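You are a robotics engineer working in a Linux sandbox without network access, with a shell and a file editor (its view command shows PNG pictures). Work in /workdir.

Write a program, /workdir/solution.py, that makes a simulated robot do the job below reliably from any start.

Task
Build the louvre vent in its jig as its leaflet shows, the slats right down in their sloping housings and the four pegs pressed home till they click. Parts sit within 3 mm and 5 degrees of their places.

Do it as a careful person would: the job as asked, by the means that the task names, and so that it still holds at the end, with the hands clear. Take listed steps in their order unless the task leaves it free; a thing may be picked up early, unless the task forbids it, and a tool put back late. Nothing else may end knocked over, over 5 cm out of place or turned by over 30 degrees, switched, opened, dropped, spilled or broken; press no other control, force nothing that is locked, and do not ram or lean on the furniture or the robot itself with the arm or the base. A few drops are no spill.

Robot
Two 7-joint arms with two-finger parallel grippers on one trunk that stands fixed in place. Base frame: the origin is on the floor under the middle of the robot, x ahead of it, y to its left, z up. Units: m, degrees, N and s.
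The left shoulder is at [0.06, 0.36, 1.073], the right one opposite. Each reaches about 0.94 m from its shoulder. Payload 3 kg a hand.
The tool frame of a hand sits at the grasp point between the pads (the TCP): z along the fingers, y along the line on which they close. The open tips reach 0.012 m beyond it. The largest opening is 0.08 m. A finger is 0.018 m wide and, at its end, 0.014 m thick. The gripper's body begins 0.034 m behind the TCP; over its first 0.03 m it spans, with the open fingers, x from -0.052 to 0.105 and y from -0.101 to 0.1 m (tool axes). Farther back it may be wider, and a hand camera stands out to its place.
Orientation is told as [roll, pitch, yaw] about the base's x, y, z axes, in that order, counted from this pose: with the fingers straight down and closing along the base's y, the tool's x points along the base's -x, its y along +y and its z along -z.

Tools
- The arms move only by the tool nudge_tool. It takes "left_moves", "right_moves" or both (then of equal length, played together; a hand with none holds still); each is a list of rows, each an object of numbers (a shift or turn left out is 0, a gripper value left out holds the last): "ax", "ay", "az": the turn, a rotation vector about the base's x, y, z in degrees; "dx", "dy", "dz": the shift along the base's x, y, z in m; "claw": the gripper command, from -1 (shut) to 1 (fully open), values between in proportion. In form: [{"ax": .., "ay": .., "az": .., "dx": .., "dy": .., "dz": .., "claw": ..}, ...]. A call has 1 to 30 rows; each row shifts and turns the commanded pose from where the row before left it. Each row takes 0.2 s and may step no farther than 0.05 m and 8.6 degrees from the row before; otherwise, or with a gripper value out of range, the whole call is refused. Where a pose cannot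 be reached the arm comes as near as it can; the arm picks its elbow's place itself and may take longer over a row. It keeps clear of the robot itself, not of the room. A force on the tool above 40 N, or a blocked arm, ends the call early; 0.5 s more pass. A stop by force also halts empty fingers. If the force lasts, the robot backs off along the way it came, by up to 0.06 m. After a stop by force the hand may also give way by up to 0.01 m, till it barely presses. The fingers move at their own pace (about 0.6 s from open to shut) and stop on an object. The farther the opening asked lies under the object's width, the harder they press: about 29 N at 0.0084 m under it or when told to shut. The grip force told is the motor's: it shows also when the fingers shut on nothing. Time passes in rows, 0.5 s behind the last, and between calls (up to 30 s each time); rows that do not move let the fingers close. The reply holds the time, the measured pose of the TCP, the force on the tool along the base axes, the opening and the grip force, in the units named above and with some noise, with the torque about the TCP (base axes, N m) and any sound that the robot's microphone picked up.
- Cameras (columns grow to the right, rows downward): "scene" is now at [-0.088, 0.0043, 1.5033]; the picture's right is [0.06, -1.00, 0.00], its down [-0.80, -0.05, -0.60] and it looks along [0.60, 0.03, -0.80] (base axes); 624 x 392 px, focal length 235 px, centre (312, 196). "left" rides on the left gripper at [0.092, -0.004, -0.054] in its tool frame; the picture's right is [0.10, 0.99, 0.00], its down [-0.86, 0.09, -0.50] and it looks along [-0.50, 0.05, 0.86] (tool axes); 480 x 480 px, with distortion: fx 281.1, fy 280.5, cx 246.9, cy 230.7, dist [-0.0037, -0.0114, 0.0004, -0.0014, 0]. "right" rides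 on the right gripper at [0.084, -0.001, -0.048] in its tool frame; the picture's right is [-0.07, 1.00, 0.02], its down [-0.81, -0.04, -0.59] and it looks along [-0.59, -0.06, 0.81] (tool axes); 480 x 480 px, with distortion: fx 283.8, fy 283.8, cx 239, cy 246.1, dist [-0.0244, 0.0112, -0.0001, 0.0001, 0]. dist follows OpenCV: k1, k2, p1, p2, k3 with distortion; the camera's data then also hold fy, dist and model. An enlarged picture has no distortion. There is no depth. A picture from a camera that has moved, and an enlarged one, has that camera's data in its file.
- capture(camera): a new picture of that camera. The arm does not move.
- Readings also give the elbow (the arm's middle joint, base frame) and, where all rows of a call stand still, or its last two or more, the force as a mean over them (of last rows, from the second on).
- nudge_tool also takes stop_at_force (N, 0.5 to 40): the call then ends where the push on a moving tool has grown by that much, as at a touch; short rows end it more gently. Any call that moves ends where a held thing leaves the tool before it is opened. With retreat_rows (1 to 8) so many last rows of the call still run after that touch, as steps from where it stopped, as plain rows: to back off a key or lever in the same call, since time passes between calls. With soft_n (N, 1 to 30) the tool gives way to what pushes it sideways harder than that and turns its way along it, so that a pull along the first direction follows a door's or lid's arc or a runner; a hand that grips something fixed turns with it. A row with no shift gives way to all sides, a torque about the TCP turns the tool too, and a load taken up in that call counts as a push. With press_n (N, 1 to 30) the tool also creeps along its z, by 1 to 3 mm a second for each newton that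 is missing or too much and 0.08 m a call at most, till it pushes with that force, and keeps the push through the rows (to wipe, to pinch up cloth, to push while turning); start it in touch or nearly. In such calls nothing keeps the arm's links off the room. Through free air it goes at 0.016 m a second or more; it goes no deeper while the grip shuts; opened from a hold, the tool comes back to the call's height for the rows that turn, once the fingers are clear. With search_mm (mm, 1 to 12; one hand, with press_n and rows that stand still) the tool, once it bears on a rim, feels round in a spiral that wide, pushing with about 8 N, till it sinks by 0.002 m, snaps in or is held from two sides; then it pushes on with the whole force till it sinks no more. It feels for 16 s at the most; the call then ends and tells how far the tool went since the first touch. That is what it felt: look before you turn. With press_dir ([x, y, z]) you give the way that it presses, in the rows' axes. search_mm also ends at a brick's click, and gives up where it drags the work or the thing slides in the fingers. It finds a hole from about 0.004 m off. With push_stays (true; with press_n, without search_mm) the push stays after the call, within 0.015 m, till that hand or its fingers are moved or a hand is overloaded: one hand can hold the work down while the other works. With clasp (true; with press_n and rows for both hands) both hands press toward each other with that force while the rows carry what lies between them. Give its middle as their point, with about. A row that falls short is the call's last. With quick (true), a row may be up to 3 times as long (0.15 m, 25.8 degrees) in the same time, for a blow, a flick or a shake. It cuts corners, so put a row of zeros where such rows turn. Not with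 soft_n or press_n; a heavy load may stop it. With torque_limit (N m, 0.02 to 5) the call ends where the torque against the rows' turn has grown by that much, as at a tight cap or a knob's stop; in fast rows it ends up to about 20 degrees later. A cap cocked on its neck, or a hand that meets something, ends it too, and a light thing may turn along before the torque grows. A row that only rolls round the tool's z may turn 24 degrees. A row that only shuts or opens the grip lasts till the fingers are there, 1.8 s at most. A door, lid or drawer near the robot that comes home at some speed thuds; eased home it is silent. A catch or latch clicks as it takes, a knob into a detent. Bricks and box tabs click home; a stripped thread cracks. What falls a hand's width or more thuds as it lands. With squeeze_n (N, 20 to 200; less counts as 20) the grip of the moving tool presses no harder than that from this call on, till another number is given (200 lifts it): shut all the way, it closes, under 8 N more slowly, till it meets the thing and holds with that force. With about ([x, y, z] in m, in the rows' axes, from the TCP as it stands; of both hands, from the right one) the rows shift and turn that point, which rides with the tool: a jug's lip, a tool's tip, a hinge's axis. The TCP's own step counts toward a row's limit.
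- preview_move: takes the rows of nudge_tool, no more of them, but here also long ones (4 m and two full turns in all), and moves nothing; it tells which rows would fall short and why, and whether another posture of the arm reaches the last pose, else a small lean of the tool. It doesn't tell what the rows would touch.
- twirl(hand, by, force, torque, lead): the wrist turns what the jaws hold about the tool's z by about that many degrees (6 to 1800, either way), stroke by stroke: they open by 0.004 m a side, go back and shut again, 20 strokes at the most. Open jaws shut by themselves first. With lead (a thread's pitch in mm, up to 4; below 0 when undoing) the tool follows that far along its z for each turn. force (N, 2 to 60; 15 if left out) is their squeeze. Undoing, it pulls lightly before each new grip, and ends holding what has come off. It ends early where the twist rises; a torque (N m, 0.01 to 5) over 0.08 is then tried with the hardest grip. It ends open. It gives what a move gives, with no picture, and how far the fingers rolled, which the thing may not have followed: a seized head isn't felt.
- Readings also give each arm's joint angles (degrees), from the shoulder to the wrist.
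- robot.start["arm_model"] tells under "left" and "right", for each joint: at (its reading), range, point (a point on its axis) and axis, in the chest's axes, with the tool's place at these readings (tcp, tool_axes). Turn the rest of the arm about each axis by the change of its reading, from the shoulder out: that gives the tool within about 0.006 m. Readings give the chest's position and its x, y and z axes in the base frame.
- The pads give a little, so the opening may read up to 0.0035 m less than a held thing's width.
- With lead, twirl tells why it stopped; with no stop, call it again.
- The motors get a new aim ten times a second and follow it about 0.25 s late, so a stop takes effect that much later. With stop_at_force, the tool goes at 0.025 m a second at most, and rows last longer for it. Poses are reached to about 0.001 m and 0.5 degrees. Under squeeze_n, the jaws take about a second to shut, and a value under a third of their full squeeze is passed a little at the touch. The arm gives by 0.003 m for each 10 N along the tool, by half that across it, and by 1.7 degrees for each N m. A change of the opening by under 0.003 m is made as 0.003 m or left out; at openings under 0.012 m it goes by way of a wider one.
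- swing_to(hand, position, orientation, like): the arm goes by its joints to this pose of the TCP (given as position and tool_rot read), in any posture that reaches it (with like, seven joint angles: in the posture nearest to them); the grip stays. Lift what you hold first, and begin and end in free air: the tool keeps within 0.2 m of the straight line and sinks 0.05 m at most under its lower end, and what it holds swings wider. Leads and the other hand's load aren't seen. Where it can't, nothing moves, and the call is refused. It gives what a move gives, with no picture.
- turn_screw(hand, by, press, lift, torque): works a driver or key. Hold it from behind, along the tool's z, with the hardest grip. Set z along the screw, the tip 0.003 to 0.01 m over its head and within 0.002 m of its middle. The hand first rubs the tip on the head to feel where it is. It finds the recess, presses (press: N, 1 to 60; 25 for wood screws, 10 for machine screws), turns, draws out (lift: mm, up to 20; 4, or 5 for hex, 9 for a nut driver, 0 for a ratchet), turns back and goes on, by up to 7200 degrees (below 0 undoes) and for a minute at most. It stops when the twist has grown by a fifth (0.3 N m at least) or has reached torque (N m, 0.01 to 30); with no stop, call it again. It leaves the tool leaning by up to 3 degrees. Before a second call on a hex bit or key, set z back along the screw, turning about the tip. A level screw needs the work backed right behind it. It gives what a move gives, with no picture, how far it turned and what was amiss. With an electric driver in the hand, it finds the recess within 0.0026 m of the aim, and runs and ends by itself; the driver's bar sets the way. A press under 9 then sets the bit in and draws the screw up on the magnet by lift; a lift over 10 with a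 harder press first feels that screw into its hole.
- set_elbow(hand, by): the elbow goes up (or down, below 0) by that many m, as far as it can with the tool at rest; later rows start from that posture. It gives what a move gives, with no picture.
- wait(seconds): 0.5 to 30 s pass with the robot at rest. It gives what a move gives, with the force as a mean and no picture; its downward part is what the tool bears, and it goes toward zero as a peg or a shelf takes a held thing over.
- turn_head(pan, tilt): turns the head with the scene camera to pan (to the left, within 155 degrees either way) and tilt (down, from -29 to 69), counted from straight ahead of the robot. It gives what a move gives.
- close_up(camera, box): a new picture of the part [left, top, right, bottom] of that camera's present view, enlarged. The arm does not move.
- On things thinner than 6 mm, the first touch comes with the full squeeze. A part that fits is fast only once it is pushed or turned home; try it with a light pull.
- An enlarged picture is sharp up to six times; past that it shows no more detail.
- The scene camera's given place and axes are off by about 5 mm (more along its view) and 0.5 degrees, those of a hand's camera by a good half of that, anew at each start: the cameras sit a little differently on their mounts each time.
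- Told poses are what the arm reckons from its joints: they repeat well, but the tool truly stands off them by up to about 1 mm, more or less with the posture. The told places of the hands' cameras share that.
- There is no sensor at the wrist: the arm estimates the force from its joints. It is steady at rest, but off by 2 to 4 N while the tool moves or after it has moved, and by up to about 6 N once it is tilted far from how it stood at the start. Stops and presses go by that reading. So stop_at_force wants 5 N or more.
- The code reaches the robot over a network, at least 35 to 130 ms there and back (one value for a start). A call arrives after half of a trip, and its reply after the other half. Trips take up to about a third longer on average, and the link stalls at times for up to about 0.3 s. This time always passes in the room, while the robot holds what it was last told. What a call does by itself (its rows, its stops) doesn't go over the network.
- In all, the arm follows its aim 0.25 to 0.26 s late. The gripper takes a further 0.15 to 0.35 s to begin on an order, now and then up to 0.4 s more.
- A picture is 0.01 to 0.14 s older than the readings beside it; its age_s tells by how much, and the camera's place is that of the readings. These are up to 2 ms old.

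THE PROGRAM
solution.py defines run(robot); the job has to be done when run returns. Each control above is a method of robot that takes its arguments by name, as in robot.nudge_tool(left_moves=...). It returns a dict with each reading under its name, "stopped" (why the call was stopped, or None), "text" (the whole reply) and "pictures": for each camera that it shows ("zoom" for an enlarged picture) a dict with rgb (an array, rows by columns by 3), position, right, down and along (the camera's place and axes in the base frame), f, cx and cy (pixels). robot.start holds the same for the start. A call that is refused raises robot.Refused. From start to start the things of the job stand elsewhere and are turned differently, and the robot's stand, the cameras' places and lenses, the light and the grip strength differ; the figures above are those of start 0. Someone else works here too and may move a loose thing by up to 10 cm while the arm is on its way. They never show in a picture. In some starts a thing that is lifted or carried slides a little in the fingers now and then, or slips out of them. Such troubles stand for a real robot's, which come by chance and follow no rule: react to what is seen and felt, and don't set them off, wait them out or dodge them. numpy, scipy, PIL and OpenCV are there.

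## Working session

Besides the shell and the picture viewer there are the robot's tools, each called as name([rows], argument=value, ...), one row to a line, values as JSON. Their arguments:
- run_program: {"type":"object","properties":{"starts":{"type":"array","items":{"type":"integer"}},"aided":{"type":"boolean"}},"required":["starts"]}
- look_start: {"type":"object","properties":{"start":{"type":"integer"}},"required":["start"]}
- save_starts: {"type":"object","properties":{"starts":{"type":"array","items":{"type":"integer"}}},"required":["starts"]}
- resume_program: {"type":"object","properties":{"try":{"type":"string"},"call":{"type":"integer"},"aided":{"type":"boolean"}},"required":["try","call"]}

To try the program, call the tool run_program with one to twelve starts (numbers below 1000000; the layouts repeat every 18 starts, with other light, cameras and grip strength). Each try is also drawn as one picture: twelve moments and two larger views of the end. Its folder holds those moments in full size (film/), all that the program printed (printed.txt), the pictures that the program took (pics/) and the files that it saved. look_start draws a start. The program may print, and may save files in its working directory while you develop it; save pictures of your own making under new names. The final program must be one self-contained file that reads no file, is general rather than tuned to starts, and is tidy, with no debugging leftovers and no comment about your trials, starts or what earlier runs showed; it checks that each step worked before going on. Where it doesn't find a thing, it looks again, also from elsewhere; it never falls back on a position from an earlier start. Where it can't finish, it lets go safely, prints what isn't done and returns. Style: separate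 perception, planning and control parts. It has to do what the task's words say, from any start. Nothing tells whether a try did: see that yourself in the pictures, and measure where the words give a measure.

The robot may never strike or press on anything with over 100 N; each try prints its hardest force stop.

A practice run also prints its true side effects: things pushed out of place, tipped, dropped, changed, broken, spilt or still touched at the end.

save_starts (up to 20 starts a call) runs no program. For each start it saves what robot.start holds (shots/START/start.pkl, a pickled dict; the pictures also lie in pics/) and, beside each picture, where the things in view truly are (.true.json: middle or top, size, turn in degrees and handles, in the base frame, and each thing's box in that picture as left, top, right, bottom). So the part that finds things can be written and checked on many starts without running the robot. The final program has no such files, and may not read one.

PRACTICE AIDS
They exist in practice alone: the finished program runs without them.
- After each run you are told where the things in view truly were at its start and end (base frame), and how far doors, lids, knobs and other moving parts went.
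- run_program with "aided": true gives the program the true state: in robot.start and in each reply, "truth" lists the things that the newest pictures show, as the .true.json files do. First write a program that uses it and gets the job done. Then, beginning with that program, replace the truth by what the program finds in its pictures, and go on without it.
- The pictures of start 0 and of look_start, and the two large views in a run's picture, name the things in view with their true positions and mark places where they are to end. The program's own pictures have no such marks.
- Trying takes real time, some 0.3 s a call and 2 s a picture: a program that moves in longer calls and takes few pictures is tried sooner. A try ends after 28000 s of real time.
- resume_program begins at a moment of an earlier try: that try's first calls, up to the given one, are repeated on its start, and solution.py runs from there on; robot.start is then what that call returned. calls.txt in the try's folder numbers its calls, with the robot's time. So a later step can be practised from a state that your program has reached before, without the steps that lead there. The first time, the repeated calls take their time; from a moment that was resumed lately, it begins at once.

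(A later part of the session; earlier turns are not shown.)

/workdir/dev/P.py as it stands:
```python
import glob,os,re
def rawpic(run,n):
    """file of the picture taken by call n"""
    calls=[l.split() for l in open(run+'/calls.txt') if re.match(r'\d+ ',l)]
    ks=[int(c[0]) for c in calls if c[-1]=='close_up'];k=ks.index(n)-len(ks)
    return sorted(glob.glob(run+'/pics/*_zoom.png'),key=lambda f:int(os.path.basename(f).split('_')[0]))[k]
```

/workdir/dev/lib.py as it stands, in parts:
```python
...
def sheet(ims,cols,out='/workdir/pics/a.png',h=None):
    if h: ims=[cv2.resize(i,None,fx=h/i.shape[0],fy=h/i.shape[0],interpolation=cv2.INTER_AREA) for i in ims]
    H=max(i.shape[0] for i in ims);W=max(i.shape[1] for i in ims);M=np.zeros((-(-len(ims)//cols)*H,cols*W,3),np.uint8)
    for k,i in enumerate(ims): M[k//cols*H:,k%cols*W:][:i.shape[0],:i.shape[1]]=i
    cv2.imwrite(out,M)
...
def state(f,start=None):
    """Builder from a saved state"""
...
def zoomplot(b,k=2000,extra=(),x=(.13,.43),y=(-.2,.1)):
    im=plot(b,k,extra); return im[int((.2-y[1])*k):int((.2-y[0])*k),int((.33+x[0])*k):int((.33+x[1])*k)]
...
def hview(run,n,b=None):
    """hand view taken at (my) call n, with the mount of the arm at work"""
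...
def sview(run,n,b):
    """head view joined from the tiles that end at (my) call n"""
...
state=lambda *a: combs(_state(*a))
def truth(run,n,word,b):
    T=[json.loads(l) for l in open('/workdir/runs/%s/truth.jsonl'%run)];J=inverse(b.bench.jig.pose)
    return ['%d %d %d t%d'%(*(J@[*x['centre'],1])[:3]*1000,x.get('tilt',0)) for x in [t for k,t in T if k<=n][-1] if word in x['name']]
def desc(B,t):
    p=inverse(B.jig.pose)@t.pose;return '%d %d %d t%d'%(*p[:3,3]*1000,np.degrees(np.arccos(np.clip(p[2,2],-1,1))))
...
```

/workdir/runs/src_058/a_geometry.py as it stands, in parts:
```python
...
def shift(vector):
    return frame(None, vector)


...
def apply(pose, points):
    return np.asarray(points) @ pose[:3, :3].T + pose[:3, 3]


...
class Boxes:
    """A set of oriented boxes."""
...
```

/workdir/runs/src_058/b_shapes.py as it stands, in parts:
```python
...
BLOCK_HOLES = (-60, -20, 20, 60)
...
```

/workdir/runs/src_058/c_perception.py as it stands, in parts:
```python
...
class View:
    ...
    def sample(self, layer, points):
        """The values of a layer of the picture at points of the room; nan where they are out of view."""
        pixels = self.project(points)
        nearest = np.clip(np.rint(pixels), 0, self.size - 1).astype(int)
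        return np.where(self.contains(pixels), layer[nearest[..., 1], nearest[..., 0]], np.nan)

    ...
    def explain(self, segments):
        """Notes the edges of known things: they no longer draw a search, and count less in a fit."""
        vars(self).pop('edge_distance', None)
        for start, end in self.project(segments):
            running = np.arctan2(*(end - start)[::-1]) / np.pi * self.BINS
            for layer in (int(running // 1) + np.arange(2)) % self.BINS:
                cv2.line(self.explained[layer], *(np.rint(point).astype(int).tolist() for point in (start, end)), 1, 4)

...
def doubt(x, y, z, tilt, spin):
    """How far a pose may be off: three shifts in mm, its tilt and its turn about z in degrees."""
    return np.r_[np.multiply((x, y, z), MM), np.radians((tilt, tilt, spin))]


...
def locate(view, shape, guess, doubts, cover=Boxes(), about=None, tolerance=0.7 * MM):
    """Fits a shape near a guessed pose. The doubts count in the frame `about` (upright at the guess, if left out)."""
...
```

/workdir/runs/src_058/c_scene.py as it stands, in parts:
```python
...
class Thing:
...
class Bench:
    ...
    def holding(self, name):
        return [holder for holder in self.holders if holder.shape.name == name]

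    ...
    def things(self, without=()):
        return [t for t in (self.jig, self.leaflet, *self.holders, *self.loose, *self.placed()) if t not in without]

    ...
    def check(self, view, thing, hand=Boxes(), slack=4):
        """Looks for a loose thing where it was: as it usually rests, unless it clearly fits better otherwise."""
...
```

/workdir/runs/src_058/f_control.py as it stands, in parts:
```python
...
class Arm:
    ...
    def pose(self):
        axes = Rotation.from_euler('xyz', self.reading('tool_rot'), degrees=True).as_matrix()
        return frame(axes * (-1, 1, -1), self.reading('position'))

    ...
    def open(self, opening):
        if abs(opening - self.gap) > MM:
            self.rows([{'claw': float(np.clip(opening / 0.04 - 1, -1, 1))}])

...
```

run_program(starts=[3616,540012], aided=true)

```text
start 3616: the program ran to its end; ended at 1024 s after 641 calls; force stops 0; side effects: none; picture: runs/059_start3616/film.png
truly, at the start (base frame, m): left stile middle [0.446, 0.162, 0.748], turned -170.0 degrees; lapped rail middle [0.37, -0.001, 0.748], turned 19.0 degrees; right stile middle [0.336, 0.152, 0.748], turned 171.0 degrees; lapped rail middle [0.617, 0.036, 0.748], turned 3.0 degrees; cedar slat middle [0.78, 0.216, 0.751], turned 9.0 degrees; cedar slat middle [0.773, 0.26, 0.751], turned 9.0 degrees; cedar slat middle [0.766, 0.305, 0.751], turned 9.0 degrees; cedar slat middle [0.759, 0.35, 0.751], turned 9.0 degrees; oak peg middle [0.78, 0.118, 0.733], turned 92.0 degrees; oak peg middle [0.701, 0.182, 0.733], turned -17.0 degrees; oak peg middle [0.811, 0.153, 0.755], turned 9.0 degrees; oak peg middle [0.763, 0.049, 0.733], turned -96.0 degrees; louvre vent leaflet middle [0.528, 0.437, 0.859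], turned 9.0 degrees; brass bathroom bolt middle [0.928, 0.146, 0.749], turned 9.0 degrees; manifold leaflet middle [0.491, 0.658, 0.859], turned -172.0 degrees
truly, at the end (base frame, m): left stile middle [0.49, 0.21, 0.76], turned 9.0 degrees; lapped rail middle [0.577, 0.129, 0.76], turned 9.0 degrees; right stile middle [0.634, 0.232, 0.76], turned 9.0 degrees; lapped rail middle [0.547, 0.314, 0.76], turned 9.0 degrees; cedar slat middle [0.558, 0.238, 0.763], turned 9.0 degrees; cedar slat middle [0.554, 0.272, 0.763], turned 9.0 degrees; cedar slat middle [0.565, 0.204, 0.763], turned 9.0 degrees; cedar slat middle [0.57, 0.169, 0.763], turned 9.0 degrees; oak peg middle [0.649, 0.139, 0.77], turned 50.0 degrees; oak peg middle [0.505, 0.117, 0.77], turned -70.0 degrees; oak peg middle [0.619, 0.325, 0.77], turned 70.0 degrees; oak peg middle [0.475, 0.303, 0.77], turned -99.0 degrees; louvre vent leaflet middle [0.528, 0.437, 0.859], turned 9.0 degrees
The louvre vent is built.

start 540012: the program ran to its end; ended at 1269 s after 643 calls; force stops 0; side effects: none; picture: runs/059_start540012/film.png
truly, at the start (base frame, m): left stile middle [0.494, 0.265, 0.739], turned -176.0 degrees; lapped rail middle [0.363, 0.169, 0.739], turned -79.0 degrees; right stile middle [0.417, 0.238, 0.739], turned 16.0 degrees; lapped rail middle [0.599, 0.1, 0.739], turned 22.0 degrees; cedar slat middle [0.825, 0.226, 0.738], turned 0.0 degrees; cedar slat middle [0.821, 0.291, 0.743], turned 4.0 degrees; cedar slat middle [0.825, 0.336, 0.743], turned 3.0 degrees; cedar slat middle [0.823, 0.381, 0.743], turned 3.0 degrees; oak peg middle [0.882, 0.087, 0.724], turned -34.0 degrees; oak peg middle [0.736, 0.098, 0.724], turned 150.0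 degrees; louvre vent leaflet middle [0.613, 0.494, 0.854], turned 4.0 degrees; manifold leaflet middle [0.588, 0.713, 0.854], turned -177.0 degrees
truly, at the end (base frame, m): left stile middle [0.542, 0.269, 0.752], turned 3.0 degrees; lapped rail middle [0.618, 0.181, 0.752], turned 3.0 degrees; right stile middle [0.685, 0.277, 0.752], turned 3.0 degrees; lapped rail middle [0.609, 0.365, 0.752], turned 3.0 degrees; cedar slat middle [0.614, 0.255, 0.754], turned 3.0 degrees; cedar slat middle [0.612, 0.289, 0.754], turned 3.0 degrees; cedar slat middle [0.611, 0.324, 0.754], turned 3.0 degrees; cedar slat middle [0.617, 0.221, 0.754], turned 3.0 degrees; oak peg middle [0.69, 0.185, 0.761], turned 23.0 degrees; oak peg middle [0.68, 0.369, 0.761], turned -76.0 degrees; oak peg middle [0.896, 0.183, 0.746], turned 3.0 degrees
Setback: the left arm was stopped on its way: stopped (left hand): the held thing left the tool; the commanded pose is now the measured one.
Setback: there is no way to bring a part to the front left peg.
Setback: there is no way to bring a part to the front left peg.
Setback: there is no way to bring a part to the front left peg.
Setback: there is no way to bring a part to the front left peg.
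Setback: there is no way to bring a part to the front left peg.
Setback: there is no way to bring a part to the front left peg.
Stopped: the front left peg could not be fitted.
Not done: front left peg.
```

```bash
cd /workdir && grep -n "take_in\|PLAN.*peg\|SETBACK\|calibrate" runs/059_start540012/log.txt | cut -c1-170 | head -60; sed -n 90,170p dev/lib.py
```

```text
1:calibrate 6 [613.4, 272.4, 718.1, -0.0, 0.0, 3.2] 1.04 mount [-3.5, 2.2, 1.0, 0.1, -0.1, 0.2] 0.81
2:calibrate 5 [613.8, 272.1, 717.9, -0.0, -0.0, 3.2] 1.04 mount [-0.9, 0.2, -2.2, -0.1, -0.2, -0.2] 0.79
3:calibrate 1 [613.4, 272.4, 718.1, -0.0, 0.0, 3.2] 1.04 mount [-3.7, -1.5, -2.2, -0.7, 1.0, -0.0] 0.71
4:#45 take_in 11s missing {'peg': 1}
64:#301 take_in 2s missing {'peg': 1}
65:#304 take_in 5s missing {}
78:#352 SETBACK the left arm was stopped on its way: stopped (left hand): the held thing left the tool; the commanded pose is now the measured one
79:#358 take_in 14s missing {}
80:#362 take_in 0s missing {}
84:#393 take_in 6s missing {}
93:#435 take_in 0s missing {}
94:#435 PLAN 2s left peg [0.11, -0.18] -> back right peg cost 4.18 grip [-7.0, -0.0, 24.0] w14 s0 tilts [15, 69] rise 25
103:#473 PLAN 2s left peg [0.13, -0.13] -> [-0.18, -0.13] cost 3.03 grip [-5.0, -0.0, 19.0] w14 s0 tilts [0, 0] rise 0
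105:#490 PLAN 2s right peg [-0.18, -0.13] -> back left peg cost 2.02 grip [-8.0, 0.0, 20.0] w14 s0 tilts [30, 54] rise 19
114:#529 PLAN 2s left peg [0.26, -0.2] -> front right peg cost 7.77 grip [-8.0, -0.0, 25.0] w14 s0 tilts [42, 42] rise 19
123:#569 take_in 0s missing {}
124:#569 SETBACK there is no way to bring a part to the front left peg
125:#574 take_in 21s missing {'peg': 1}
126:#577 take_in 5s missing {}
127:#580 take_in 0s missing {}
128:#580 SETBACK there is no way to bring a part to the front left peg
129:#585 take_in 21s missing {'peg': 1}
130:#588 take_in 5s missing {}
131:#591 take_in 0s missing {}
132:#591 SETBACK there is no way to bring a part to the front left peg
133:#596 take_in 21s missing {'peg': 1}
134:#599 take_in 5s missing {}
135:#602 take_in 0s missing {}
136:#602 SETBACK there is no way to bring a part to the front left peg
137:#607 take_in 22s missing {}
138:#610 take_in 10s missing {'peg': 1}
139:#613 take_in 5s missing {'peg': 1}
140:#616 take_in 6s missing {'peg': 1}
141:#619 take_in 5s missing {'peg': 1}
142:#622 take_in 10s missing {'peg': 1}
143:#625 take_in 3s missing {'peg': 1}
144:#628 take_in 5s missing {'peg': 1}
145:#631 take_in 3s missing {'peg': 1}
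146:#631 SETBACK there is no way to bring a part to the front left peg
147:#636 take_in 19s missing {}
148:#639 take_in 10s missing {'peg': 1}
149:#642 take_in 5s missing {}
150:#642 SETBACK there is no way to bring a part to the front left peg
151:#642 SETBACK the front left peg could not be fitted
    print(' '.join(out),'| left',sum(not s.done for s in B.seats),flush=True);return b
def zoomplot(b,k=2000,extra=(),x=(.13,.43),y=(-.2,.1)):
    im=plot(b,k,extra); return im[int((.2-y[1])*k):int((.2-y[0])*k),int((.33+x[0])*k):int((.33+x[1])*k)]
def V(run,n): return cv2.imread('/workdir/runs/%s/v%03d.jpg'%(run,n))
def S(run,n): return '/workdir/runs/%s/s%03d.pkl'%(run,n)
def hview(run,n,b=None):
    """hand view taken at (my) call n, with the mount of the arm at work"""
    import re
    b=b or state(last(run));d='/workdir/runs/'+run
    k=n-(sum(int(m)<n for m in re.findall(r'#(\d+) \w+ was refused',open(d+'/log.txt').read())) if run<'030' else 0)
    p=pic(rawpic(d,k));t=[json.loads(l) for l in open(d+'/truth.jsonl')];t=[x for m,x in t if m<=n][-1][-1]
    i=int(np.argmin([np.linalg.norm(np.array(q)[:3,3]-p['position']) for q in t['poses']]));a=b.arms[i]
    v=View(p,a.mount);v.hand=a.hand(t['gaps'][i])[5:-1].grown(MM).moved(np.array(t['poses'][i]));return v

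def sview(run,n,b):
    """head view joined from the tiles that end at (my) call n"""
    import re
    d='/workdir/runs/'+run
    k=n-(sum(int(m)<n for m in re.findall(r'#(\d+) \w+ was refused',open(d+'/log.txt').read())) if run<'030' else 0)
    ps=[]
    while 1:
        try: p=pic(rawpic(d,k))
        except ValueError: break
        ps.insert(0,p);k-=1
    return View.joined(ps,b.rig.head_mount)

def combs(b):
    """adds the rack to an old state"""
    B=b.bench
    if B.holding('rack'): return b
    B.holders+=[Thing(next(x for x in B.holder_shapes if x.name=='rack'),B.jig.pose@shift((.2145-.05*B.scale,.029,0)))]
    c=(inverse(B.jig.pose)@B.clutter.poses)[:,:3,3]
    B.clutter=B.clutter[~((c[:,0]<.3)&(c[:,1]>-.07))]
    B.clutter=B.clutter.moved(shift(Z*(B.jig.pose[2,3]-B.clutter.bottom()))); return b
_state=state
state=lambda *a: combs(_state(*a))

def truth(run,n,word,b):
    T=[json.loads(l) for l in open('/workdir/runs/%s/truth.jsonl'%run)];J=inverse(b.bench.jig.pose)
    return ['%d %d %d t%d'%(*(J@[*x['centre'],1])[:3]*1000,x.get('tilt',0)) for x in [t for k,t in T if k<=n][-1] if word in x['name']]
def desc(B,t):
    p=inverse(B.jig.pose)@t.pose;return '%d %d %d t%d'%(*p[:3,3]*1000,np.degrees(np.arccos(np.clip(p[2,2],-1,1))))
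def refind(run,n,word,head=True,sn=None):
    """forgets all loose parts of a kind and searches the view again"""
    b=state(S(run,sn or n));B=b.bench;v=sview(run,n,b) if head else hview(run,n,b)
    B.loose=[t for t in B.loose if word not in t.shape.name];seen=[];old=B.check
    def acc(*a):
        seen.append(old(*a));return seen[-1]
    B.holders=B.holding('block');combs(b);B.check=acc;t0=time.time();B.take_in(v,Boxes() if head else v.hand,tipped=True)
    got=[max((s for s in seen if s.pose is t.pose),key=lambda s:s.score) for t in B.loose if word in t.shape.name]
    print(run,n,'%ds'%(time.time()-t0),[desc(B,s)+' %.2f'%s.score for s in got],'| true',truth(run,n,word,b));return b,v,got
def cands(b,v,word,k=5):
    B=b.bench;sh=[s.shape for s in B.seats if word in s.shape.name][0]
    f=sorted(B.candidates(v,sh,getattr(v,'hand',Boxes()),True),key=lambda s:-s.score)[:k]
    print('  ',[desc(B,s)+' %.2f g%d'%(s.score,1000*s.shape.solid.gaps(s.pose,B.solids()+BENCH.moved(B.jig.pose))[0]) for s in f]);return f
def pegstate(L,keep=2):
    b=state(first(newest(L)));B=b.bench;P=b.planner;R=b.rig.readings
    for a in b.arms: a.parking=P.parking(a);R[a.side+'_joint angles']=a.parking;a.at_work=False
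    for s in B.seats[:12-keep]: s.thing=Thing(s.shape,B.jig.pose@s.pose);s.done=True
    pegs=sorted([t for t in B.loose if t.shape.name=='peg'],key=lambda t:-min(np.linalg.norm(t.pose[:3,3]-a.kinematics.shoulder) for a in b.arms))
    B.loose=pegs;return b
def tools(run,n0,n1,i):
    T=[json.loads(l) for l in open('/workdir/runs/%s/truth.jsonl'%run)];J=inverse(pickle.load(open(first(run),'rb'))['jig'])
    for n,t in T:
        if n0<=n<=n1: print(n,((J@t[-1]['poses'][i])[:3,3]*1000).round(1),(J@t[-1]['poses'][i])[:3,2].round(2),round(t[-1]['gaps'][i]*1000,1),np.round(t[-1]['joints'][i]).astype(int))
LOGS=[]
def railstate(f,pegs=None):
    b=state(f);B=b.bench;P=b.planner;R=b.rig.readings
    for a in b.arms: a.parking=P.parking(a);R[a.side+'_joint angles']=a.parking;a.at_work=False
    for k,s in enumerate(B.seats): s.thing=Thing(s.shape,B.jig.pose@s.pose) if k<7 else None;s.done=k<7
    sh=B.seats[7].shape
    B.loose=[t for t in B.loose if t.shape.name=='peg']+([t for t in B.loose if t.shape is sh]+[Thing(sh,B.jig.pose@shift((-.2,-.01,0))@turn(Z,80)@sh.rests[0])])[:1];return b
def rakeinfo(b,m):
    B=b.bench;H=inverse(B.jig.pose);l=m.landing
    return '%s %s c%.1f/%.1f g%s t%s'%(m.arm.side,m.thing.shape.name,m.cost,l.cost,(m.grip.pose[:3,3]*1000).round(),[round(float(np.degrees(np.arccos(-(p@m.grip.pose)[2,2]*.99999)))) for p in (m.thing.pose,l.pose)])+(' RAKE %s by %s lean %d'%(desc(B,l.raked),(l.stroke@B.jig.pose[:3,:2]*1000).round(),np.degrees(np.arcsin(abs(l.pose[2,2])))) if l.raked else ' seat' if l.seat else ' aside')
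```

```bash
cd /workdir && sed -n 95,220p dev/src/b_shapes.py; sed -n 150,262p dev/src/c_perception.py
```

```text
              ((X, 80.5, 94.5, 60, 10), (X, 43.5, 57.5, 60, 5), (Y, 100.5, 112.5, 80, 10))]
    solid = [((-95.8, -113.8, 0), (95.8, 113.8, BOARD))]
    for across, near, far, half, height in fences:
        along = np.cross(across, Z) * half
        solid += [(across * (near + inset) - along, across * (far - inset) + along + Z * (BOARD + height - drop))
                  for inset, drop in ((0, 3), (2, 0))]
    shape = Shape('jig', scale, solid)
    shape.prism([(-95.8, 0), (95.8, 0), (95.8, BOARD), (-95.8, BOARD)], X, 113.8)
    for across, near, far, half, height in fences:
        top = BOARD + height
        shape.prism([(near, BOARD), (far, BOARD), (far, top - 3), (far - 2, top), (near + 2, top), (near, top - 3)],
                    across, half)
    for y in (-45, 45):
        shape.hole(Y * y + Z * BOARD, 3.3)
    return shape


def stile_shape(name, scale, inward):
    """A stile along y, with its housings open toward x = inward."""
    shape = Shape(name, scale, [((-11, -100, -20), (11, 100, 0)), ((-11, -77.5, -20), (11, 77.5, 20))], 360)
    shape.prism([(-100, -20), (100, -20), (100, 0), (77.5, 0), (77.5, 20), (-77.5, 20), (-77.5, 0), (-100, 0)], Y, 11)
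    across, up = turn(X, SLOPE)[:3, 1:3].T
    face, half_mouth = X * inward, Y * 4.5 / across[1]
    for k in range(4):
        mouth = face * 11 + Y * (k * HOUSING_PITCH - 63.8) + Z * 20
        floor = mouth - up * 40.75
        shape.cut(Boxes.spanning((mouth - half_mouth - X - Z, mouth + half_mouth + X + Z), scale=shape.unit))
        shape.line(mouth - face * 12 - half_mouth, mouth - face * 12 + half_mouth, (Z, Z))
        shape.line(floor - across * 4.5, floor + across * 4.5, (face, face))
        for side in (1, -1):
            lip = mouth + side * half_mouth
            shape.line(lip, lip - face * 12, (Z, Z))
            shape.line(lip, floor + side * across * 4.5, (face, face))
    for end in (1, -1):
        shape.hole(Y * end * RAIL_Y, 4.25)
        shape.hole(Y * end * RAIL_Y - Z * 20, 4.25, -Z)
    shape.odd_rests = shape.tipped(Y)
    return shape


def rail_shape(scale):
    shape = Shape('rail', scale, [((-80, -11, 0), (80, 11, 20)), ((-57.5, -11, -20), (57.5, 11, 20))])
    shape.prism([(-57.5, -20), (57.5, -20), (57.5, 0), (80, 0), (80, 20), (-80, 20), (-80, 0), (-57.5, 0)], X, 11)
    for end in (1, -1):
        shape.hole(X * end * STILE_X + Z * 20, 4.3)
        shape.hole(X * end * STILE_X, 4.3, -Z)
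    shape.odd_rests = shape.tipped(X)
    return shape


def slat_shape(scale):
    shape = Shape('slat', scale, [((-69, -4, -18.5), (69, 4, 18.5))])
    shape.prism([(-3.92, -18.4), (3.92, -18.4), (3.92, 18.4), (-3.92, 18.4)], Y, 68.9, least=7)
    shape.rests.insert(0, shift(Z * RACK * shape.unit) @ shape.rests[0])
    shape.odd_rests, shape.leans = shape.tipped(X, [90]), shape.tipped(X, (-60, -30, 30, 60))
    return shape


def peg_shape(scale):
    """A peg along z, head up."""
    shape = Shape('peg', scale, [((-7, -7, 11), (7, 7, 25)), ((-4, -4, -25), (4, 4, 11))], 360)
    shape.lathe([(2.4, -25), (4, -20), (4, 11), (7, 11), (7, 23), (5.5, 25)])
    core = Boxes.spanning(((-4.8, -4.8, 11.3), (4.8, 4.8, 23)), ((-2.7, -2.7, -20), (2.7, 2.7, 12)), scale=shape.unit)
    shape.core = core + core.moved(turn(Z, 30)) + core.moved(turn(Z, 60))
    shape.rests = [shift(Z * 5.9 * shape.unit) @ turn(Y, 84.5)]
    shape.odd_rests = shape.tipped(X, [180])
    return shape


def block_shape(scale):
    """The block with four holes that pegs can stand in."""
    shape = Shape('block', scale, [((-75, -13, -19), (75, 13, 19))])
    shape.prism([(-13, -19), (13, -19), (13, 19), (-13, 19)], Y, 75)
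    for x in BLOCK_HOLES:
        shape.hole(X * x + Z * 19, 4.6)
    return shape


def rack_shape(scale):
    """The slats' rack: two toothed bars, with the origin under one of them."""
    teeth = [slot * 43 + side * 7.5 for slot in (1.5, 0.5, -0.5, -1.5) for side in (1, -1)]
    bar = np.array([((-8, -76.5, 0), (8, 76.5, RACK))] + [((-8, y - 2.5, 0), (8, y + 2.5, 14)) for y in teeth])
    top = [(y + along, up) for y in teeth for along, up in ((2.5, RACK), (2.5, 14), (-2.5, 14), (-2.5, RACK))]
    shape = Shape('rack', scale, [*bar, *(bar + X * 100)], 360)
    for _ in range(2):
        shape.points += X * 100 * shape.unit
        shape.prism([(-76.5, RACK), (-76.5, 0), (76.5, 0), (76.5, RACK), *top], Y, 8)
    return shape


def leaflet_shape(half_length):
    """The leaflet leaning on its stand, with its rim and printed border. Its origin is the middle of its foot."""
    shape = Shape('leaflet', 1.0, [((-half_length, 0, 0), (half_length, 20, 320))])
    lean = turn(X, -30)
    shape.solid, shape.core = shape.solid.grown(2.5 * MM).moved(lean), shape.core.moved(lean)
    face, up = (-lean[:3, 1], -lean[:3, 1]), lean[:3, 2]
    for end, inset in itertools.product((X, -X), (0, 1)):
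        foot, side = Z * 2.3 + up * 6 * inset, end * (half_length - 7 * inset)
        shape.line(foot + end * 110, foot + side, face)
        shape.line(foot + side, foot + side + up * 200, face)
    return shape


def joined_shape(members):
    """One shape from pairs of a shape and its pose."""
    whole = Shape('assembly', 1.0, [(-Z, Z)])
    whole.core = sum((shape.core.moved(pose) for shape, pose in members), Boxes())
    whole.points = np.vstack([apply(pose, shape.points) for shape, pose in members])
    whole.directions = np.vstack([shape.directions @ pose[:3, :3].T for shape, pose in members])
    whole.normals = np.vstack([shape.normals @ pose[:3, :3].T for shape, pose in members])
    whole.kinds = np.vstack([shape.kinds for shape, _ in members])
    return whole


def hand_boxes(opening, camera):
    """The gripper with its camera, in the tool frame."""
    half = opening / MM / 2
    spans = [((-48, -48, -170), (48, 48, -100)), ((30, -18, -110), (105, 18, -62)), ((-52, -30, -100), (0, 30, -45)),
             ((-32, -60, -100), (32, 60, -60)), ((-22, -101, -100), (22, 101, -41)), ((-20, -92, -41), (20, 92, -34))]
    for side in (1, -1):
        spans += [((-width, side * half, back), (width, side * (half + thickness), front))
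                  for width, thickness, back, front in ((9, 14.5, -6, TIP / MM), (9, 19, -12, -6), (10, 23.5, -24, -12),
                                                        (11, 27, -36, -24))]
    return Boxes.spanning(*spans, scale=MM) + Boxes.spanning(((-22, -22, -30), (22, 22, 4)), scale=MM).moved(camera)


        column, row = (np.clip(v * view.f + (view.centre[i] + 0.5), 0, view.size[i] - 1).astype(int)
                       for i, v in enumerate((x, y)))
        near = np.maximum(0, 1 - view.edge_distance[running, row, column] * np.abs(depth) / (view.f * tolerance))
        facing = shape.facing(-(axes * origins).sum(1), chosen)
        scores.append((near * facing).sum(1) / (facing.sum(1) + 2))
    return np.concatenate(scores)


def thinned(indices, count):
    return indices[np.unique(np.linspace(0, len(indices) - 1, count).astype(int))]


def edge_misfit(view, shape, pose, shown, width):
    """Per edge point: pixels to the picture's edge, weight of that match, and pixels gained per m of its motion."""
    local = apply(inverse(view.pose) @ pose, shape.points[shown])
    directions = shape.directions[shown] @ (pose[:3, :3].T @ view.pose[:3, :3])
    rays = local[:, :2] / local[:, 2:]
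    normals = unit(directions[:, :2] - rays * directions[:, 2:])[:, ::-1] * (1, -1)
    offsets, clarity = view.edges_across(rays * view.f + view.centre, normals, np.ceil(width))
    quality = clarity * np.maximum(0, 1 - (offsets / width) ** 2) ** 2
    best = np.arange(len(shown)), quality.argmax(1)
    gain = np.column_stack([normals, -dot(normals, rays)]) * view.f / local[:, 2:]
    return offsets[best], quality[best], gain @ view.pose[:3, :3].T


def motion_gain(gain, points, about):
    """Pixels gained per unit of a twist in the frame `about`."""
    gain = gain @ about[:3, :3]
    return np.hstack([gain, np.cross(apply(inverse(about), points), gain)])


def locate(view, shape, guess, doubts, cover=Boxes(), about=None, tolerance=0.7 * MM):
    """Fits a shape near a guessed pose. The doubts count in the frame `about` (upright at the guess, if left out)."""
    about = shift(guess[:3, 3]) if about is None else about
    carried = inverse(about) @ guess
    shown = shown_edges(view, shape, guess, cover)
    if len(shown) < 8:
        return Sighting(shape, guess)
    pixel = view.pixel_size(apply(guess, shape.points[shown].mean(0)))
    lever = np.linalg.norm(apply(carried, shape.points[shown])[:, :2], axis=1).mean()
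    state, spread = np.zeros(6), 2 * doubts[[0, 1, 5]] * (1, 1, lever)
    while spread.max() > 2 * pixel:
        step = max(spread.max() / 5, pixel)
        grid = np.stack(np.meshgrid(*(np.arange(-n, n + 1) * step for n in np.rint(spread / step))), -1)
        grid = grid.reshape(-1, 3) / (1, 1, lever) + state[[0, 1, 5]]
        scores = rough_scores(view, shape, thinned(shown, 90), about @ planar(grid) @ carried, 1.2 * step + 1.5 * pixel)
        state[[0, 1, 5]] = grid[np.argmax(scores - 0.004 * ((grid / doubts[[0, 1, 5]]) ** 2).sum(1))]
        spread = np.minimum(spread, 1.5 * step)
    for width in (5, 4, 3, 2.2, 1.6, 1.6):
        pose = about @ twist(state) @ carried
        shown = shown_edges(view, shape, pose, cover) if width in (5, 2.2) else shown
        if len(shown) < 8:
            return Sighting(shape, guess)
        width = max(width, tolerance / pixel)
        misfit, weight, gain = edge_misfit(view, shape, pose, shown, width)
        rows = motion_gain(gain, apply(pose, shape.points[shown]), about @ shift(state[:3])) * doubts
        weighted = rows.T * weight / (0.4 * width) ** 2
        state += doubts * np.linalg.solve(weighted @ rows + np.eye(6), weighted @ misfit - state / doubts)
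    return Sighting(shape, about @ twist(state) @ carried, weight.sum() / (len(shown) + 3), shown)


def distinct(poses, scores, count, gap, period):
    """Indices of the best poses that differ from one another."""
    order, chosen = np.argsort(-scores)[:3000], []
    while len(order) and len(chosen) < count:
        best = poses[order[0]]
        chosen.append(order[0])
        alike = (np.einsum('ijk,jk->i', poses[order, :3, :3], best[:3, :3]) - 1) / 2
        order = order[(np.linalg.norm(poses[order, :3, 3] - best[:3, 3], axis=1) > gap)
                      | ((alike if period == 360 else np.abs(alike)) < 0.9)]
    return chosen


def search(view, shape, rest, spots, step, green, count, doubts, cover=Boxes()):
    """Tries a resting shape at spots of the bench, turned every way, where the picture is less green than `green`."""
    middles, sizes = shape.solid.poses[:, :3, 3], shape.solid.halves
    longest = np.eye(3)[shape.half.argmax()]
    spine = np.vstack([middles + k * longest * sizes for k in (0, -0.8, 0.8, -0.4, 0.4)])
    spots = spots[view.sample(view.greenness, spots + rest[:3, 3]) < green]
    poses = []
    for degrees in np.arange(0, shape.period, np.degrees(1.3 * step / shape.half.max())):
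        turned = turn(Z, degrees) @ rest
        wooden = view.sample(view.greenness, spots[:, None] + apply(turned, thinned(spine, 10))) < green
        poses.append(shifted(turned, spots[wooden.mean(1) > 0.75]))
    poses = np.concatenate(poses)
    if not len(poses):
        return []
    edges = np.arange(len(shape.points))
    if (shape.kinds[:, 1] == 2).all():
        edges = thinned(edges[(shape.normals @ rest[2, :3]).max(1) > -0.1], 110)
    scores = rough_scores(view, shape, edges, poses, step + 1.5 * view.pixel_size(spots.mean(0)))
    return [locate(view, shape, poses[i], doubts, cover)
            for i in distinct(poses, scores, count, 2.2 * step, shape.period)]


def locate_propped(view, seen, cover, props, ground):
    """Fits a part near a poor sighting, as if it lay on one of the props: higher or lower, rolled and sloping."""
    shape, middle, along = seen.shape, seen.pose[:3, 3], seen.pose[:3, seen.shape.half.argmax()]
    across, rolls = unit(np.cross(Z, along)), [0] if shape.name == 'peg' else range(-45, 46, 15)
    steps = np.array(list(itertools.product(range(-24, 25, 4), range(-12, 13, 3), range(-12, 13, 4)))) * MM
    places = middle + steps @ (unit(view.eye - middle), across, along)
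    poses = np.concatenate([shifted(turn(across, slope) @ turn(along, roll) @ frame(seen.pose[:3, :3]), places)
                            for slope in range(-28, 29, 7) for roll in rolls])
    poses = poses[shape.core.gaps(poses, ground, MM) > -1.5 * MM]
    poses = poses[np.abs(shape.core.gaps(poses, props.near(middle, 0.13), 6 * MM) - 2 * MM) < 3.5 * MM]
    edges = np.flatnonzero(~cover.hide(apply(seen.pose, shape.points) + unit(view.eye - middle) * 0.015, view.eye))
    if not (len(poses) and len(edges)):
        return []
    scores = rough_scores(view, shape, thinned(edges, 150), poses, 2.5 * MM + 1.5 * view.pixel_size(middle))
    return [locate(view, shape, poses[i], doubt(2, 2, 0.7, 2, 3), cover)
            for i in distinct(poses, scores, 8, 5 * MM, 360)]
```

```bash
cd /workdir && ls runs/059_start540012/s*.pkl | xargs -n1 basename | tr '\n' ' '; dev/R <<'E'
run='059_start540012'
for n in (45,304,435,566,569,577,580,588):
    try: b=state(S(run,n))
    except Exception as e: continue
    B=b.bench
    print(n,[desc(B,t) for t in B.loose if t.shape.name=='peg'],[(h.shape.name,desc(B,h)) for h in B.holders],truth(run,n,'peg',b))
b=state(S(run,569))
v=V(run,574);print(v.shape)
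sheet([V(run,304),V(run,569),V(run,577),zoomplot(b,1600)],2,h=480)
E
```

```text
s045.pkl s072.pkl s099.pkl s152.pkl s194.pkl s237.pkl s255.pkl s304.pkl s342.pkl s362.pkl s393.pkl s435.pkl s473.pkl s490.pkl s529.pkl s566.pkl s569.pkl s577.pkl s580.pkl s588.pkl s591.pkl s599.pkl s602.pkl s607.pkl s631.pkl s636.pkl s642.pkl 45 ['111 -181 6 t84', '257 -200 6 t84', '240 -135 6 t84'] [('block', '214 -104 19 t0'), ('rack', '267 29 0 t0')] ['257 -200 5 t85', '112 -181 5 t85']
304 ['111 -181 5 t84', '257 -200 5 t84', '240 -135 6 t84', '277 -104 63 t179'] [('block', '214 -104 19 t0'), ('rack', '267 29 0 t0')] ['257 -200 5 t85', '112 -181 5 t85', '241 -135 5 t85', '277 -105 27 t0']
435 ['111 -180 6 t84', '257 -200 6 t84', '277 -103 62 t175', '133 -125 6 t84'] [('block', '214 -104 19 t0'), ('rack', '267 29 0 t0')] ['257 -200 5 t85', '112 -181 5 t85']
566 ['277 -103 62 t175'] [('block', '214 -104 19 t0'), ('rack', '267 29 0 t0')] ['71 -91 42 t0', '71 92 42 t0']
569 ['277 -103 62 t175'] [('block', '214 -104 19 t0'), ('rack', '267 29 0 t0')] ['71 -91 42 t0', '71 92 42 t0', '277 -105 27 t0']
577 ['277 -104 63 t179'] [('block', '214 -104 19 t0'), ('rack', '267 29 0 t0')] ['71 -91 42 t0', '71 92 42 t0', '277 -105 27 t0']
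580 ['277 -104 63 t179'] [('block', '214 -104 19 t0'), ('rack', '267 29 0 t0')] ['71 -91 42 t0', '71 92 42 t0', '277 -105 27 t0']
588 ['277 -105 63 t179'] [('block', '214 -104 19 t0'), ('rack', '267 29 0 t0')] ['71 -91 42 t0', '71 92 42 t0', '277 -105 27 t0']
(774, 1239, 3)
```

View /workdir/pics/a.png

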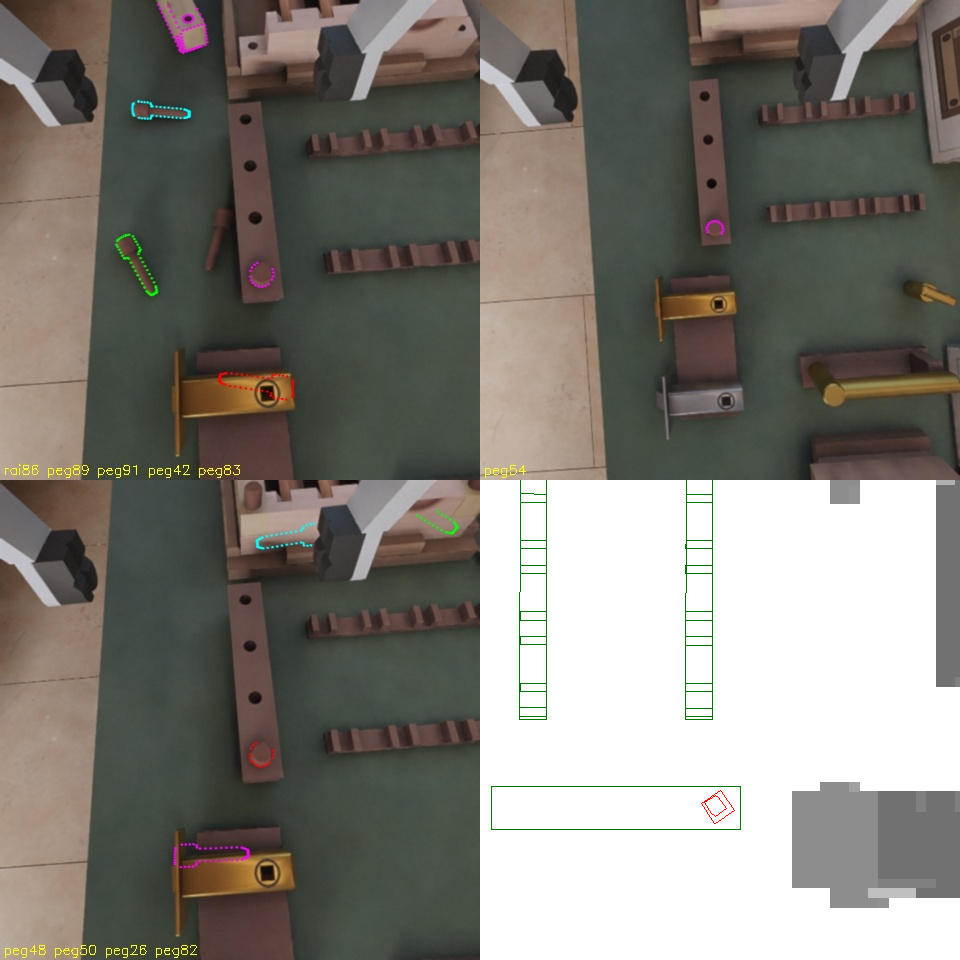

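```bash
cd /workdir && sed -n 1,148p dev/src/c_perception.py; dev/R <<'E'
run='059_start540012'
b=state(S(run,569));B=b.bench;B.loose=[]
sh=B.seats[-1].shape;blk=B.holding('block')[0]
for n,head in ((45,1),(301,1),(304,0),(569,0),(574,1),(577,0),(610,0),(613,0),(616,0),(631,0)):
    v=sview(run,n,b) if head else hview(run,n,b)
    cover=B.cover()+getattr(v,'hand',Boxes())
    out=[]
    for x in BLOCK_HOLES:
        h=blk.pose@shift((X*x+Z*8)*sh.unit)
        s=locate(v,sh,h,doubt(1,1,1.5,1,1),cover)
        c=B.check(v,Thing(sh,s.pose),getattr(v,'hand',Boxes()),1)
        g=v.image.mean(2)
        mid=np.nanmean(v.sample(g,apply(blk.pose,np.array([(x+a,c_,19) for a in (-2,0,2) for c_ in (-2,0,2)])*sh.unit)))
        rim=np.nanmedian(v.sample(g,apply(blk.pose,np.array([(a,0,19) for a in (-42,-38,-2,2,38,42)])*sh.unit)))
        out.append('%2d/%2d n%d d%.2f'%(s.score*100,c.score*100,len(s.shown),mid/rim))
    print(n,head,out)
E
```

```text
# ======================================================================================================
# Perception
# ======================================================================================================

class View:
    """An undistorted picture with its camera; `mount` corrects the place that was told for the camera."""

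    BINS = 8
    HUE_WEIGHT = 170    # dark wood differs from the bench's green in little but hue

    def __init__(self, picture, mount=np.eye(4)):
        axes = Rotation.from_matrix(np.transpose([picture['right'], picture['down'], picture['along']]))
        self.told = frame(axes.as_matrix(), picture['position'])
        self.pose = self.told @ mount
        self.f, self.centre = picture['f'], np.array([picture['cx'], picture['cy']]) - 0.5
        self.image = cv2.GaussianBlur(np.asarray(picture['rgb'], np.float32), (0, 0), 0.7)
        smooth = cv2.GaussianBlur(self.image, (0, 0), 1.0) + 8
        self.greenness = np.log(smooth[..., 1] / smooth[..., 0])
        self.colours = np.dstack([self.image, self.HUE_WEIGHT * self.greenness])
        self.size = np.array(self.image.shape[1::-1])
        self.explained = np.zeros((self.BINS, *self.image.shape[:2]), np.uint8)

    @classmethod
    def joined(cls, pictures, mount):
        """One view from enlarged tiles of a camera at rest."""
        first = pictures[0]
        height, width = first['rgb'].shape[:2]
        centres = np.array([(p['cx'], p['cy']) for p in pictures])
        cx, cy = centres.max(0)
        size = np.ceil(np.ptp(centres, axis=0)).astype(int) + (width, height)
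        canvas = np.zeros((size[1], size[0], 3), np.uint8)
        for tile in pictures:
            move = np.array([[1, 0, cx - tile['cx']], [0, 1, cy - tile['cy']]])
            cv2.warpAffine(np.ascontiguousarray(tile['rgb']), move, tuple(size), canvas,
                           cv2.INTER_LINEAR, cv2.BORDER_TRANSPARENT)
        return cls({**first, 'rgb': canvas, 'cx': cx, 'cy': cy}, mount)

    @property
    def eye(self):
        return self.pose[:3, 3]

    def project(self, points):
        local = (points - self.eye) @ self.pose[:3, :3]
        return self.centre + self.f * local[..., :2] / np.maximum(local[..., 2:], 1e-3)

    def contains(self, pixels, border=0):
        return ((pixels >= border) & (pixels <= self.size - 1 - border)).all(-1)

    def sample(self, layer, points):
        """The values of a layer of the picture at points of the room; nan where they are out of view."""
        pixels = self.project(points)
        nearest = np.clip(np.rint(pixels), 0, self.size - 1).astype(int)
        return np.where(self.contains(pixels), layer[nearest[..., 1], nearest[..., 0]], np.nan)

    def pixel_size(self, point):
        return np.linalg.norm(point - self.eye) / self.f

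    def explain(self, segments):
        """Notes the edges of known things: they no longer draw a search, and count less in a fit."""
        vars(self).pop('edge_distance', None)
        for start, end in self.project(segments):
            running = np.arctan2(*(end - start)[::-1]) / np.pi * self.BINS
            for layer in (int(running // 1) + np.arange(2)) % self.BINS:
                cv2.line(self.explained[layer], *(np.rint(point).astype(int).tolist() for point in (start, end)), 1, 4)

    def is_explained(self, pixels, normals):
        running = np.rint((np.arctan2(normals[:, 1], normals[:, 0]) / np.pi + 0.5) * self.BINS).astype(int)
        columns, rows = np.clip(np.rint(pixels), 0, self.size - 1).astype(int).T
        return self.explained[running % self.BINS, rows, columns]

    @cached_property
    def gradient(self):
        """Strength and direction of the colour gradient."""
        dx, dy = (cv2.Sobel(self.colours, cv2.CV_32F, *order, scale=1 / 8) for order in ((1, 0), (0, 1)))
        xx, yy, xy = (np.einsum('ijk,ijk->ij', a, b) for a, b in ((dx, dx), (dy, dy), (dx, dy)))
        return np.sqrt(np.hypot(xx - yy, 2 * xy)), np.arctan2(2 * xy, xx - yy) / 2

    @cached_property
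    def grain(self):
        """The gradient that noise and texture alone give."""
        strength = self.gradient[0][::3, ::3]
        return max(0.35, float(np.percentile(strength[strength > 0], 35)))

    @cached_property
    def edge_distance(self):
        """For each direction, the distance in pixels to the nearest edge that runs that way."""
        strength, direction = self.gradient
        level = np.minimum(strength / self.grain, 300) * 100
        edges = cv2.Canny((level * np.cos(direction)).astype(np.int16), (level * np.sin(direction)).astype(np.int16),
                          350, 650, L2gradient=True) > 0
        rows, columns = np.nonzero(edges)
        running = (direction[rows, columns] / np.pi + 0.5) * self.BINS
        layers = np.ones((self.BINS,) + edges.shape, np.uint8)
        for spill in (-0.3, 0.3):
            layers[np.rint(running + spill).astype(int) % self.BINS, rows, columns] = 0
        return np.stack([cv2.distanceTransform(layer, cv2.DIST_L2, 3) for layer in layers | self.explained])

    def edges_across(self, pixels, normals, reach):
        """Looks along each normal: the offsets of the gradient's peaks, and how clear they are (0 for no peak)."""
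        steps = np.arange(-reach - 1, reach + 1.01, 0.5)
        along = normals[:, ::-1] * (1, -1)
        profile = 0
        for aside in (-1.6, -0.8, 0, 0.8, 1.6):
            grid = ((pixels + along * aside)[:, None] + normals[:, None] * steps[:, None]).astype(np.float32)
            profile = profile + cv2.remap(self.colours, grid, None, cv2.INTER_CUBIC, None, cv2.BORDER_REPLICATE) / 5
        slope = np.linalg.norm(profile[:, 2:] - profile[:, :-2], axis=2) / self.grain
        before, here, after = slope[:, :-2], slope[:, 1:-1], slope[:, 2:]
        offsets = steps[2:-2] + 0.25 * np.clip((before - after) / (before - 2 * here + after - 1e-6), -1, 1)
        worth = 1 - 0.5 * self.is_explained(pixels, normals)[:, None]
        return offsets, (here > before) * (here >= after) * np.clip((here - 2) / 4, 0, 1) * worth


@dataclass
class Sighting:
    """A shape fitted to a view: `score` is the share of its edges that were found where they belong."""
    shape: Shape
    pose: np.ndarray
    score: float = 0.0
    shown: np.ndarray = ()


def best_of(sightings):
    return max(sightings, key=lambda seen: seen.score)


def doubt(x, y, z, tilt, spin):
    """How far a pose may be off: three shifts in mm, its tilt and its turn about z in degrees."""
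    return np.r_[np.multiply((x, y, z), MM), np.radians((tilt, tilt, spin))]


def shown_edges(view, shape, pose, cover):
    """Indices of the edge points that the view should show, with the boxes of `cover` in the way."""
    eye = apply(inverse(pose), view.eye)
    end_on = np.abs(dot(shape.directions, unit(eye - shape.points))) > 0.96
    shown = np.flatnonzero(shape.facing(eye) & ~end_on & view.contains(view.project(apply(pose, shape.points)), 4))
    shown = shown[~shape.core.hide(shape.points[shown], eye)]
    return shown[~cover.hide(apply(pose, shape.points[shown]), view.eye)]


def rough_scores(view, shape, chosen, poses, tolerance):
    """For many poses: how near the chosen edge points come to edges of the picture, from 0 to 1."""
    points, directions = shape.points[chosen].T.astype(np.float32), shape.directions[chosen].T.astype(np.float32)
    scores = []
    for batch in np.array_split(inverse(view.pose) @ poses, len(poses) // 1000 + 1):
        axes, origins = batch[:, :3, :3].astype(np.float32), batch[:, :3, 3:].astype(np.float32)
        x, y, depth = (axes @ points + origins).transpose(1, 0, 2)
        dx, dy, dz = (axes @ directions).transpose(1, 0, 2)
        x, y = x / depth, y / depth
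45 1 ['16/16 n28 d0.34', '16/17 n28 d0.36', '26/25 n28 d0.34', '88/87 n28 d0.52']
301 1 ['17/17 n28 d0.36', '17/17 n28 d0.38', '26/26 n28 d0.36', '86/86 n28 d0.52']
304 0 ['25/29 n28 d0.26', '12/13 n28 d0.30', '18/19 n28 d0.26', '79/69 n20 d0.92']
569 0 ['23/23 n28 d0.26', '19/21 n28 d0.26', '19/21 n20 d0.15', '57/56 n20 d0.93']
574 1 ['17/17 n28 d0.36', '17/17 n28 d0.36', '28/28 n28 d0.35', '87/87 n28 d0.53']
577 0 ['28/28 n28 d0.30', '13/13 n28 d0.29', '18/18 n28 d0.26', '75/60 n20 d0.90']
610 0 [' 0/ 0 n0 dnan', ' 0/ 0 n0 dnan', ' 0/ 0 n0 dnan', ' 0/ 0 n0 dnan']
613 0 ['27/25 n28 d0.27', '14/14 n28 d0.25', '18/19 n28 d0.24', '65/72 n14 d0.90']
616 0 ['16/16 n28 d0.27', '13/15 n28 d0.31', '18/17 n28 d0.31', '84/84 n28 d0.50']
631 0 [' 0/ 0 n0 dnan', '22/23 n28 d0.23', '25/26 n28 d0.27', '58/63 n22 d0.99']/tmp/r17126.py:14: RuntimeWarning: Mean of empty slice
  mid=np.nanmean(v.sample(g,apply(blk.pose,np.array([(x+a,c_,19) for a in (-2,0,2) for c_ in (-2,0,2)])*sh.unit)))
/tmp/r17126.py:15: RuntimeWarning: All-NaN slice encountered
  rim=np.nanmedian(v.sample(g,apply(blk.pose,np.array([(a,0,19) for a in (-42,-38,-2,2,38,42)])*sh.unit)))
```

```bash
cd /workdir && timeout 560 dev/R 2>&1 <<'E' | grep -v Warn | tail -70
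import re,warnings; warnings.simplefilter('ignore')
runs=[os.path.basename(d) for d in sorted(glob.glob('/workdir/runs/*_start*')) if os.path.basename(d)>='042' and os.path.exists(d+'/truth.jsonl') and glob.glob(d+'/s0*.pkl')]
print(len(runs))
rows=[]
for run in runs:
    log=open('/workdir/runs/%s/log.txt'%run).read()
    firstpeg=min([int(n) for n in re.findall(r'#(\d+) PLAN \S+ \w+ peg',log)]+[9999])
    ns=[int(n) for n in re.findall(r'#(\d+) take_in',log) if int(n)<=firstpeg]
    ss=sorted(int(f.split('/s')[-1][:-4]) for f in glob.glob('/workdir/runs/%s/s*.pkl'%run))
    T=[json.loads(l) for l in open('/workdir/runs/%s/truth.jsonl'%run)]
    for n in ns[:6]:
        sn=[s for s in ss if s>=n]
        if not sn: continue
        b=state(S(run,sn[0]));B=b.bench
        if not B.holding('block'): print(run,n,'no block');continue
        sh=B.seats[-1].shape;blk=B.holding('block')[0]
        B.loose=[t for t in B.loose if t.shape is not sh]
        try:
            p=pic(rawpic('/workdir/runs/'+run,n));head=p['position'][2]>1.4
        except Exception: continue
        v=sview(run,n,b) if head else hview(run,n,b);hand=getattr(v,'hand',Boxes())
        cover=B.cover()+hand
        P=np.array([x['centre'] for k,t in T if k<=firstpeg for x in t if 'peg' in x['name']])
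        H=[blk.pose@shift((X*x+Z*8)*sh.unit) for x in BLOCK_HOLES]
        raw=[locate(v,sh,h,doubt(1,1,1.5,1,1),cover) for h in H]
        for t in B.things(): B.explain(v,t,hand)
        for h,r in zip(H,raw):
            s=locate(v,sh,h,doubt(1,1,1.5,1,1),cover)
            rows.append((run,n,head,np.linalg.norm(P-h[:3,3],axis=1).min()<.006,r.score,s.score,len(s.shown)))
pickle.dump(rows,open('/tmp/holes.pkl','wb'))
for head in (1,0):
    e=sorted([r for r in rows if r[2]==head and not r[3]],key=lambda r:-r[5]);print('head',head,'empty',len(e),[(r[0][:3]+r[0][9:],r[1],round(r[4]*100),round(r[5]*100),r[6]) for r in e[:8]])
    print('  full',[(r[0][9:],round(r[4]*100),round(r[5]*100),r[6]) for r in rows if r[2]==head and r[3]])
E
```

```text
30
head 1 empty 346 [('055123', 298, 27, 40, 18), ('04417', 49, 34, 38, 18), ('051112', 366, 35, 36, 28), ('055124', 368, 44, 36, 28), ('055125', 323, 39, 36, 18), ('055125', 191, 38, 36, 18), ('055124', 289, 45, 35, 28), ('055122', 394, 43, 35, 28)]
  full [('12', 88, 72, 28), ('12', 88, 75, 28), ('12', 88, 75, 28), ('16', 88, 74, 28), ('16', 89, 73, 28), ('112', 81, 69, 28), ('112', 88, 72, 28), ('120', 87, 72, 28), ('120', 88, 76, 28), ('124', 89, 78, 28), ('124', 88, 76, 28), ('124', 88, 74, 28), ('138', 84, 73, 28), ('138', 88, 76, 28), ('138', 88, 72, 28), ('138', 88, 75, 28), ('3616', 89, 76, 28), ('3616', 89, 73, 28), ('3616', 89, 73, 28), ('540012', 88, 69, 28), ('540012', 86, 72, 28), ('540012', 86, 70, 28)]
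head 0 empty 167 [('055127', 394, 25, 36, 18), ('051115', 363, 52, 32, 28), ('051115', 363, 45, 30, 28), ('0593616', 333, 36, 28, 28), ('055118', 348, 29, 24, 28), ('055118', 402, 31, 23, 28), ('055114', 306, 35, 23, 24), ('051115', 363, 33, 22, 28)]
  full [('112', 0, 0, 0), ('112', 55, 38, 15), ('112', 0, 0, 0), ('112', 66, 42, 12), ('120', 82, 70, 28), ('124', 85, 73, 28), ('138', 87, 75, 28), ('138', 89, 77, 28), ('3616', 83, 77, 19), ('3616', 79, 74, 18), ('540012', 79, 79, 20), ('540012', 74, 74, 20), ('540012', 88, 72, 28)]
```

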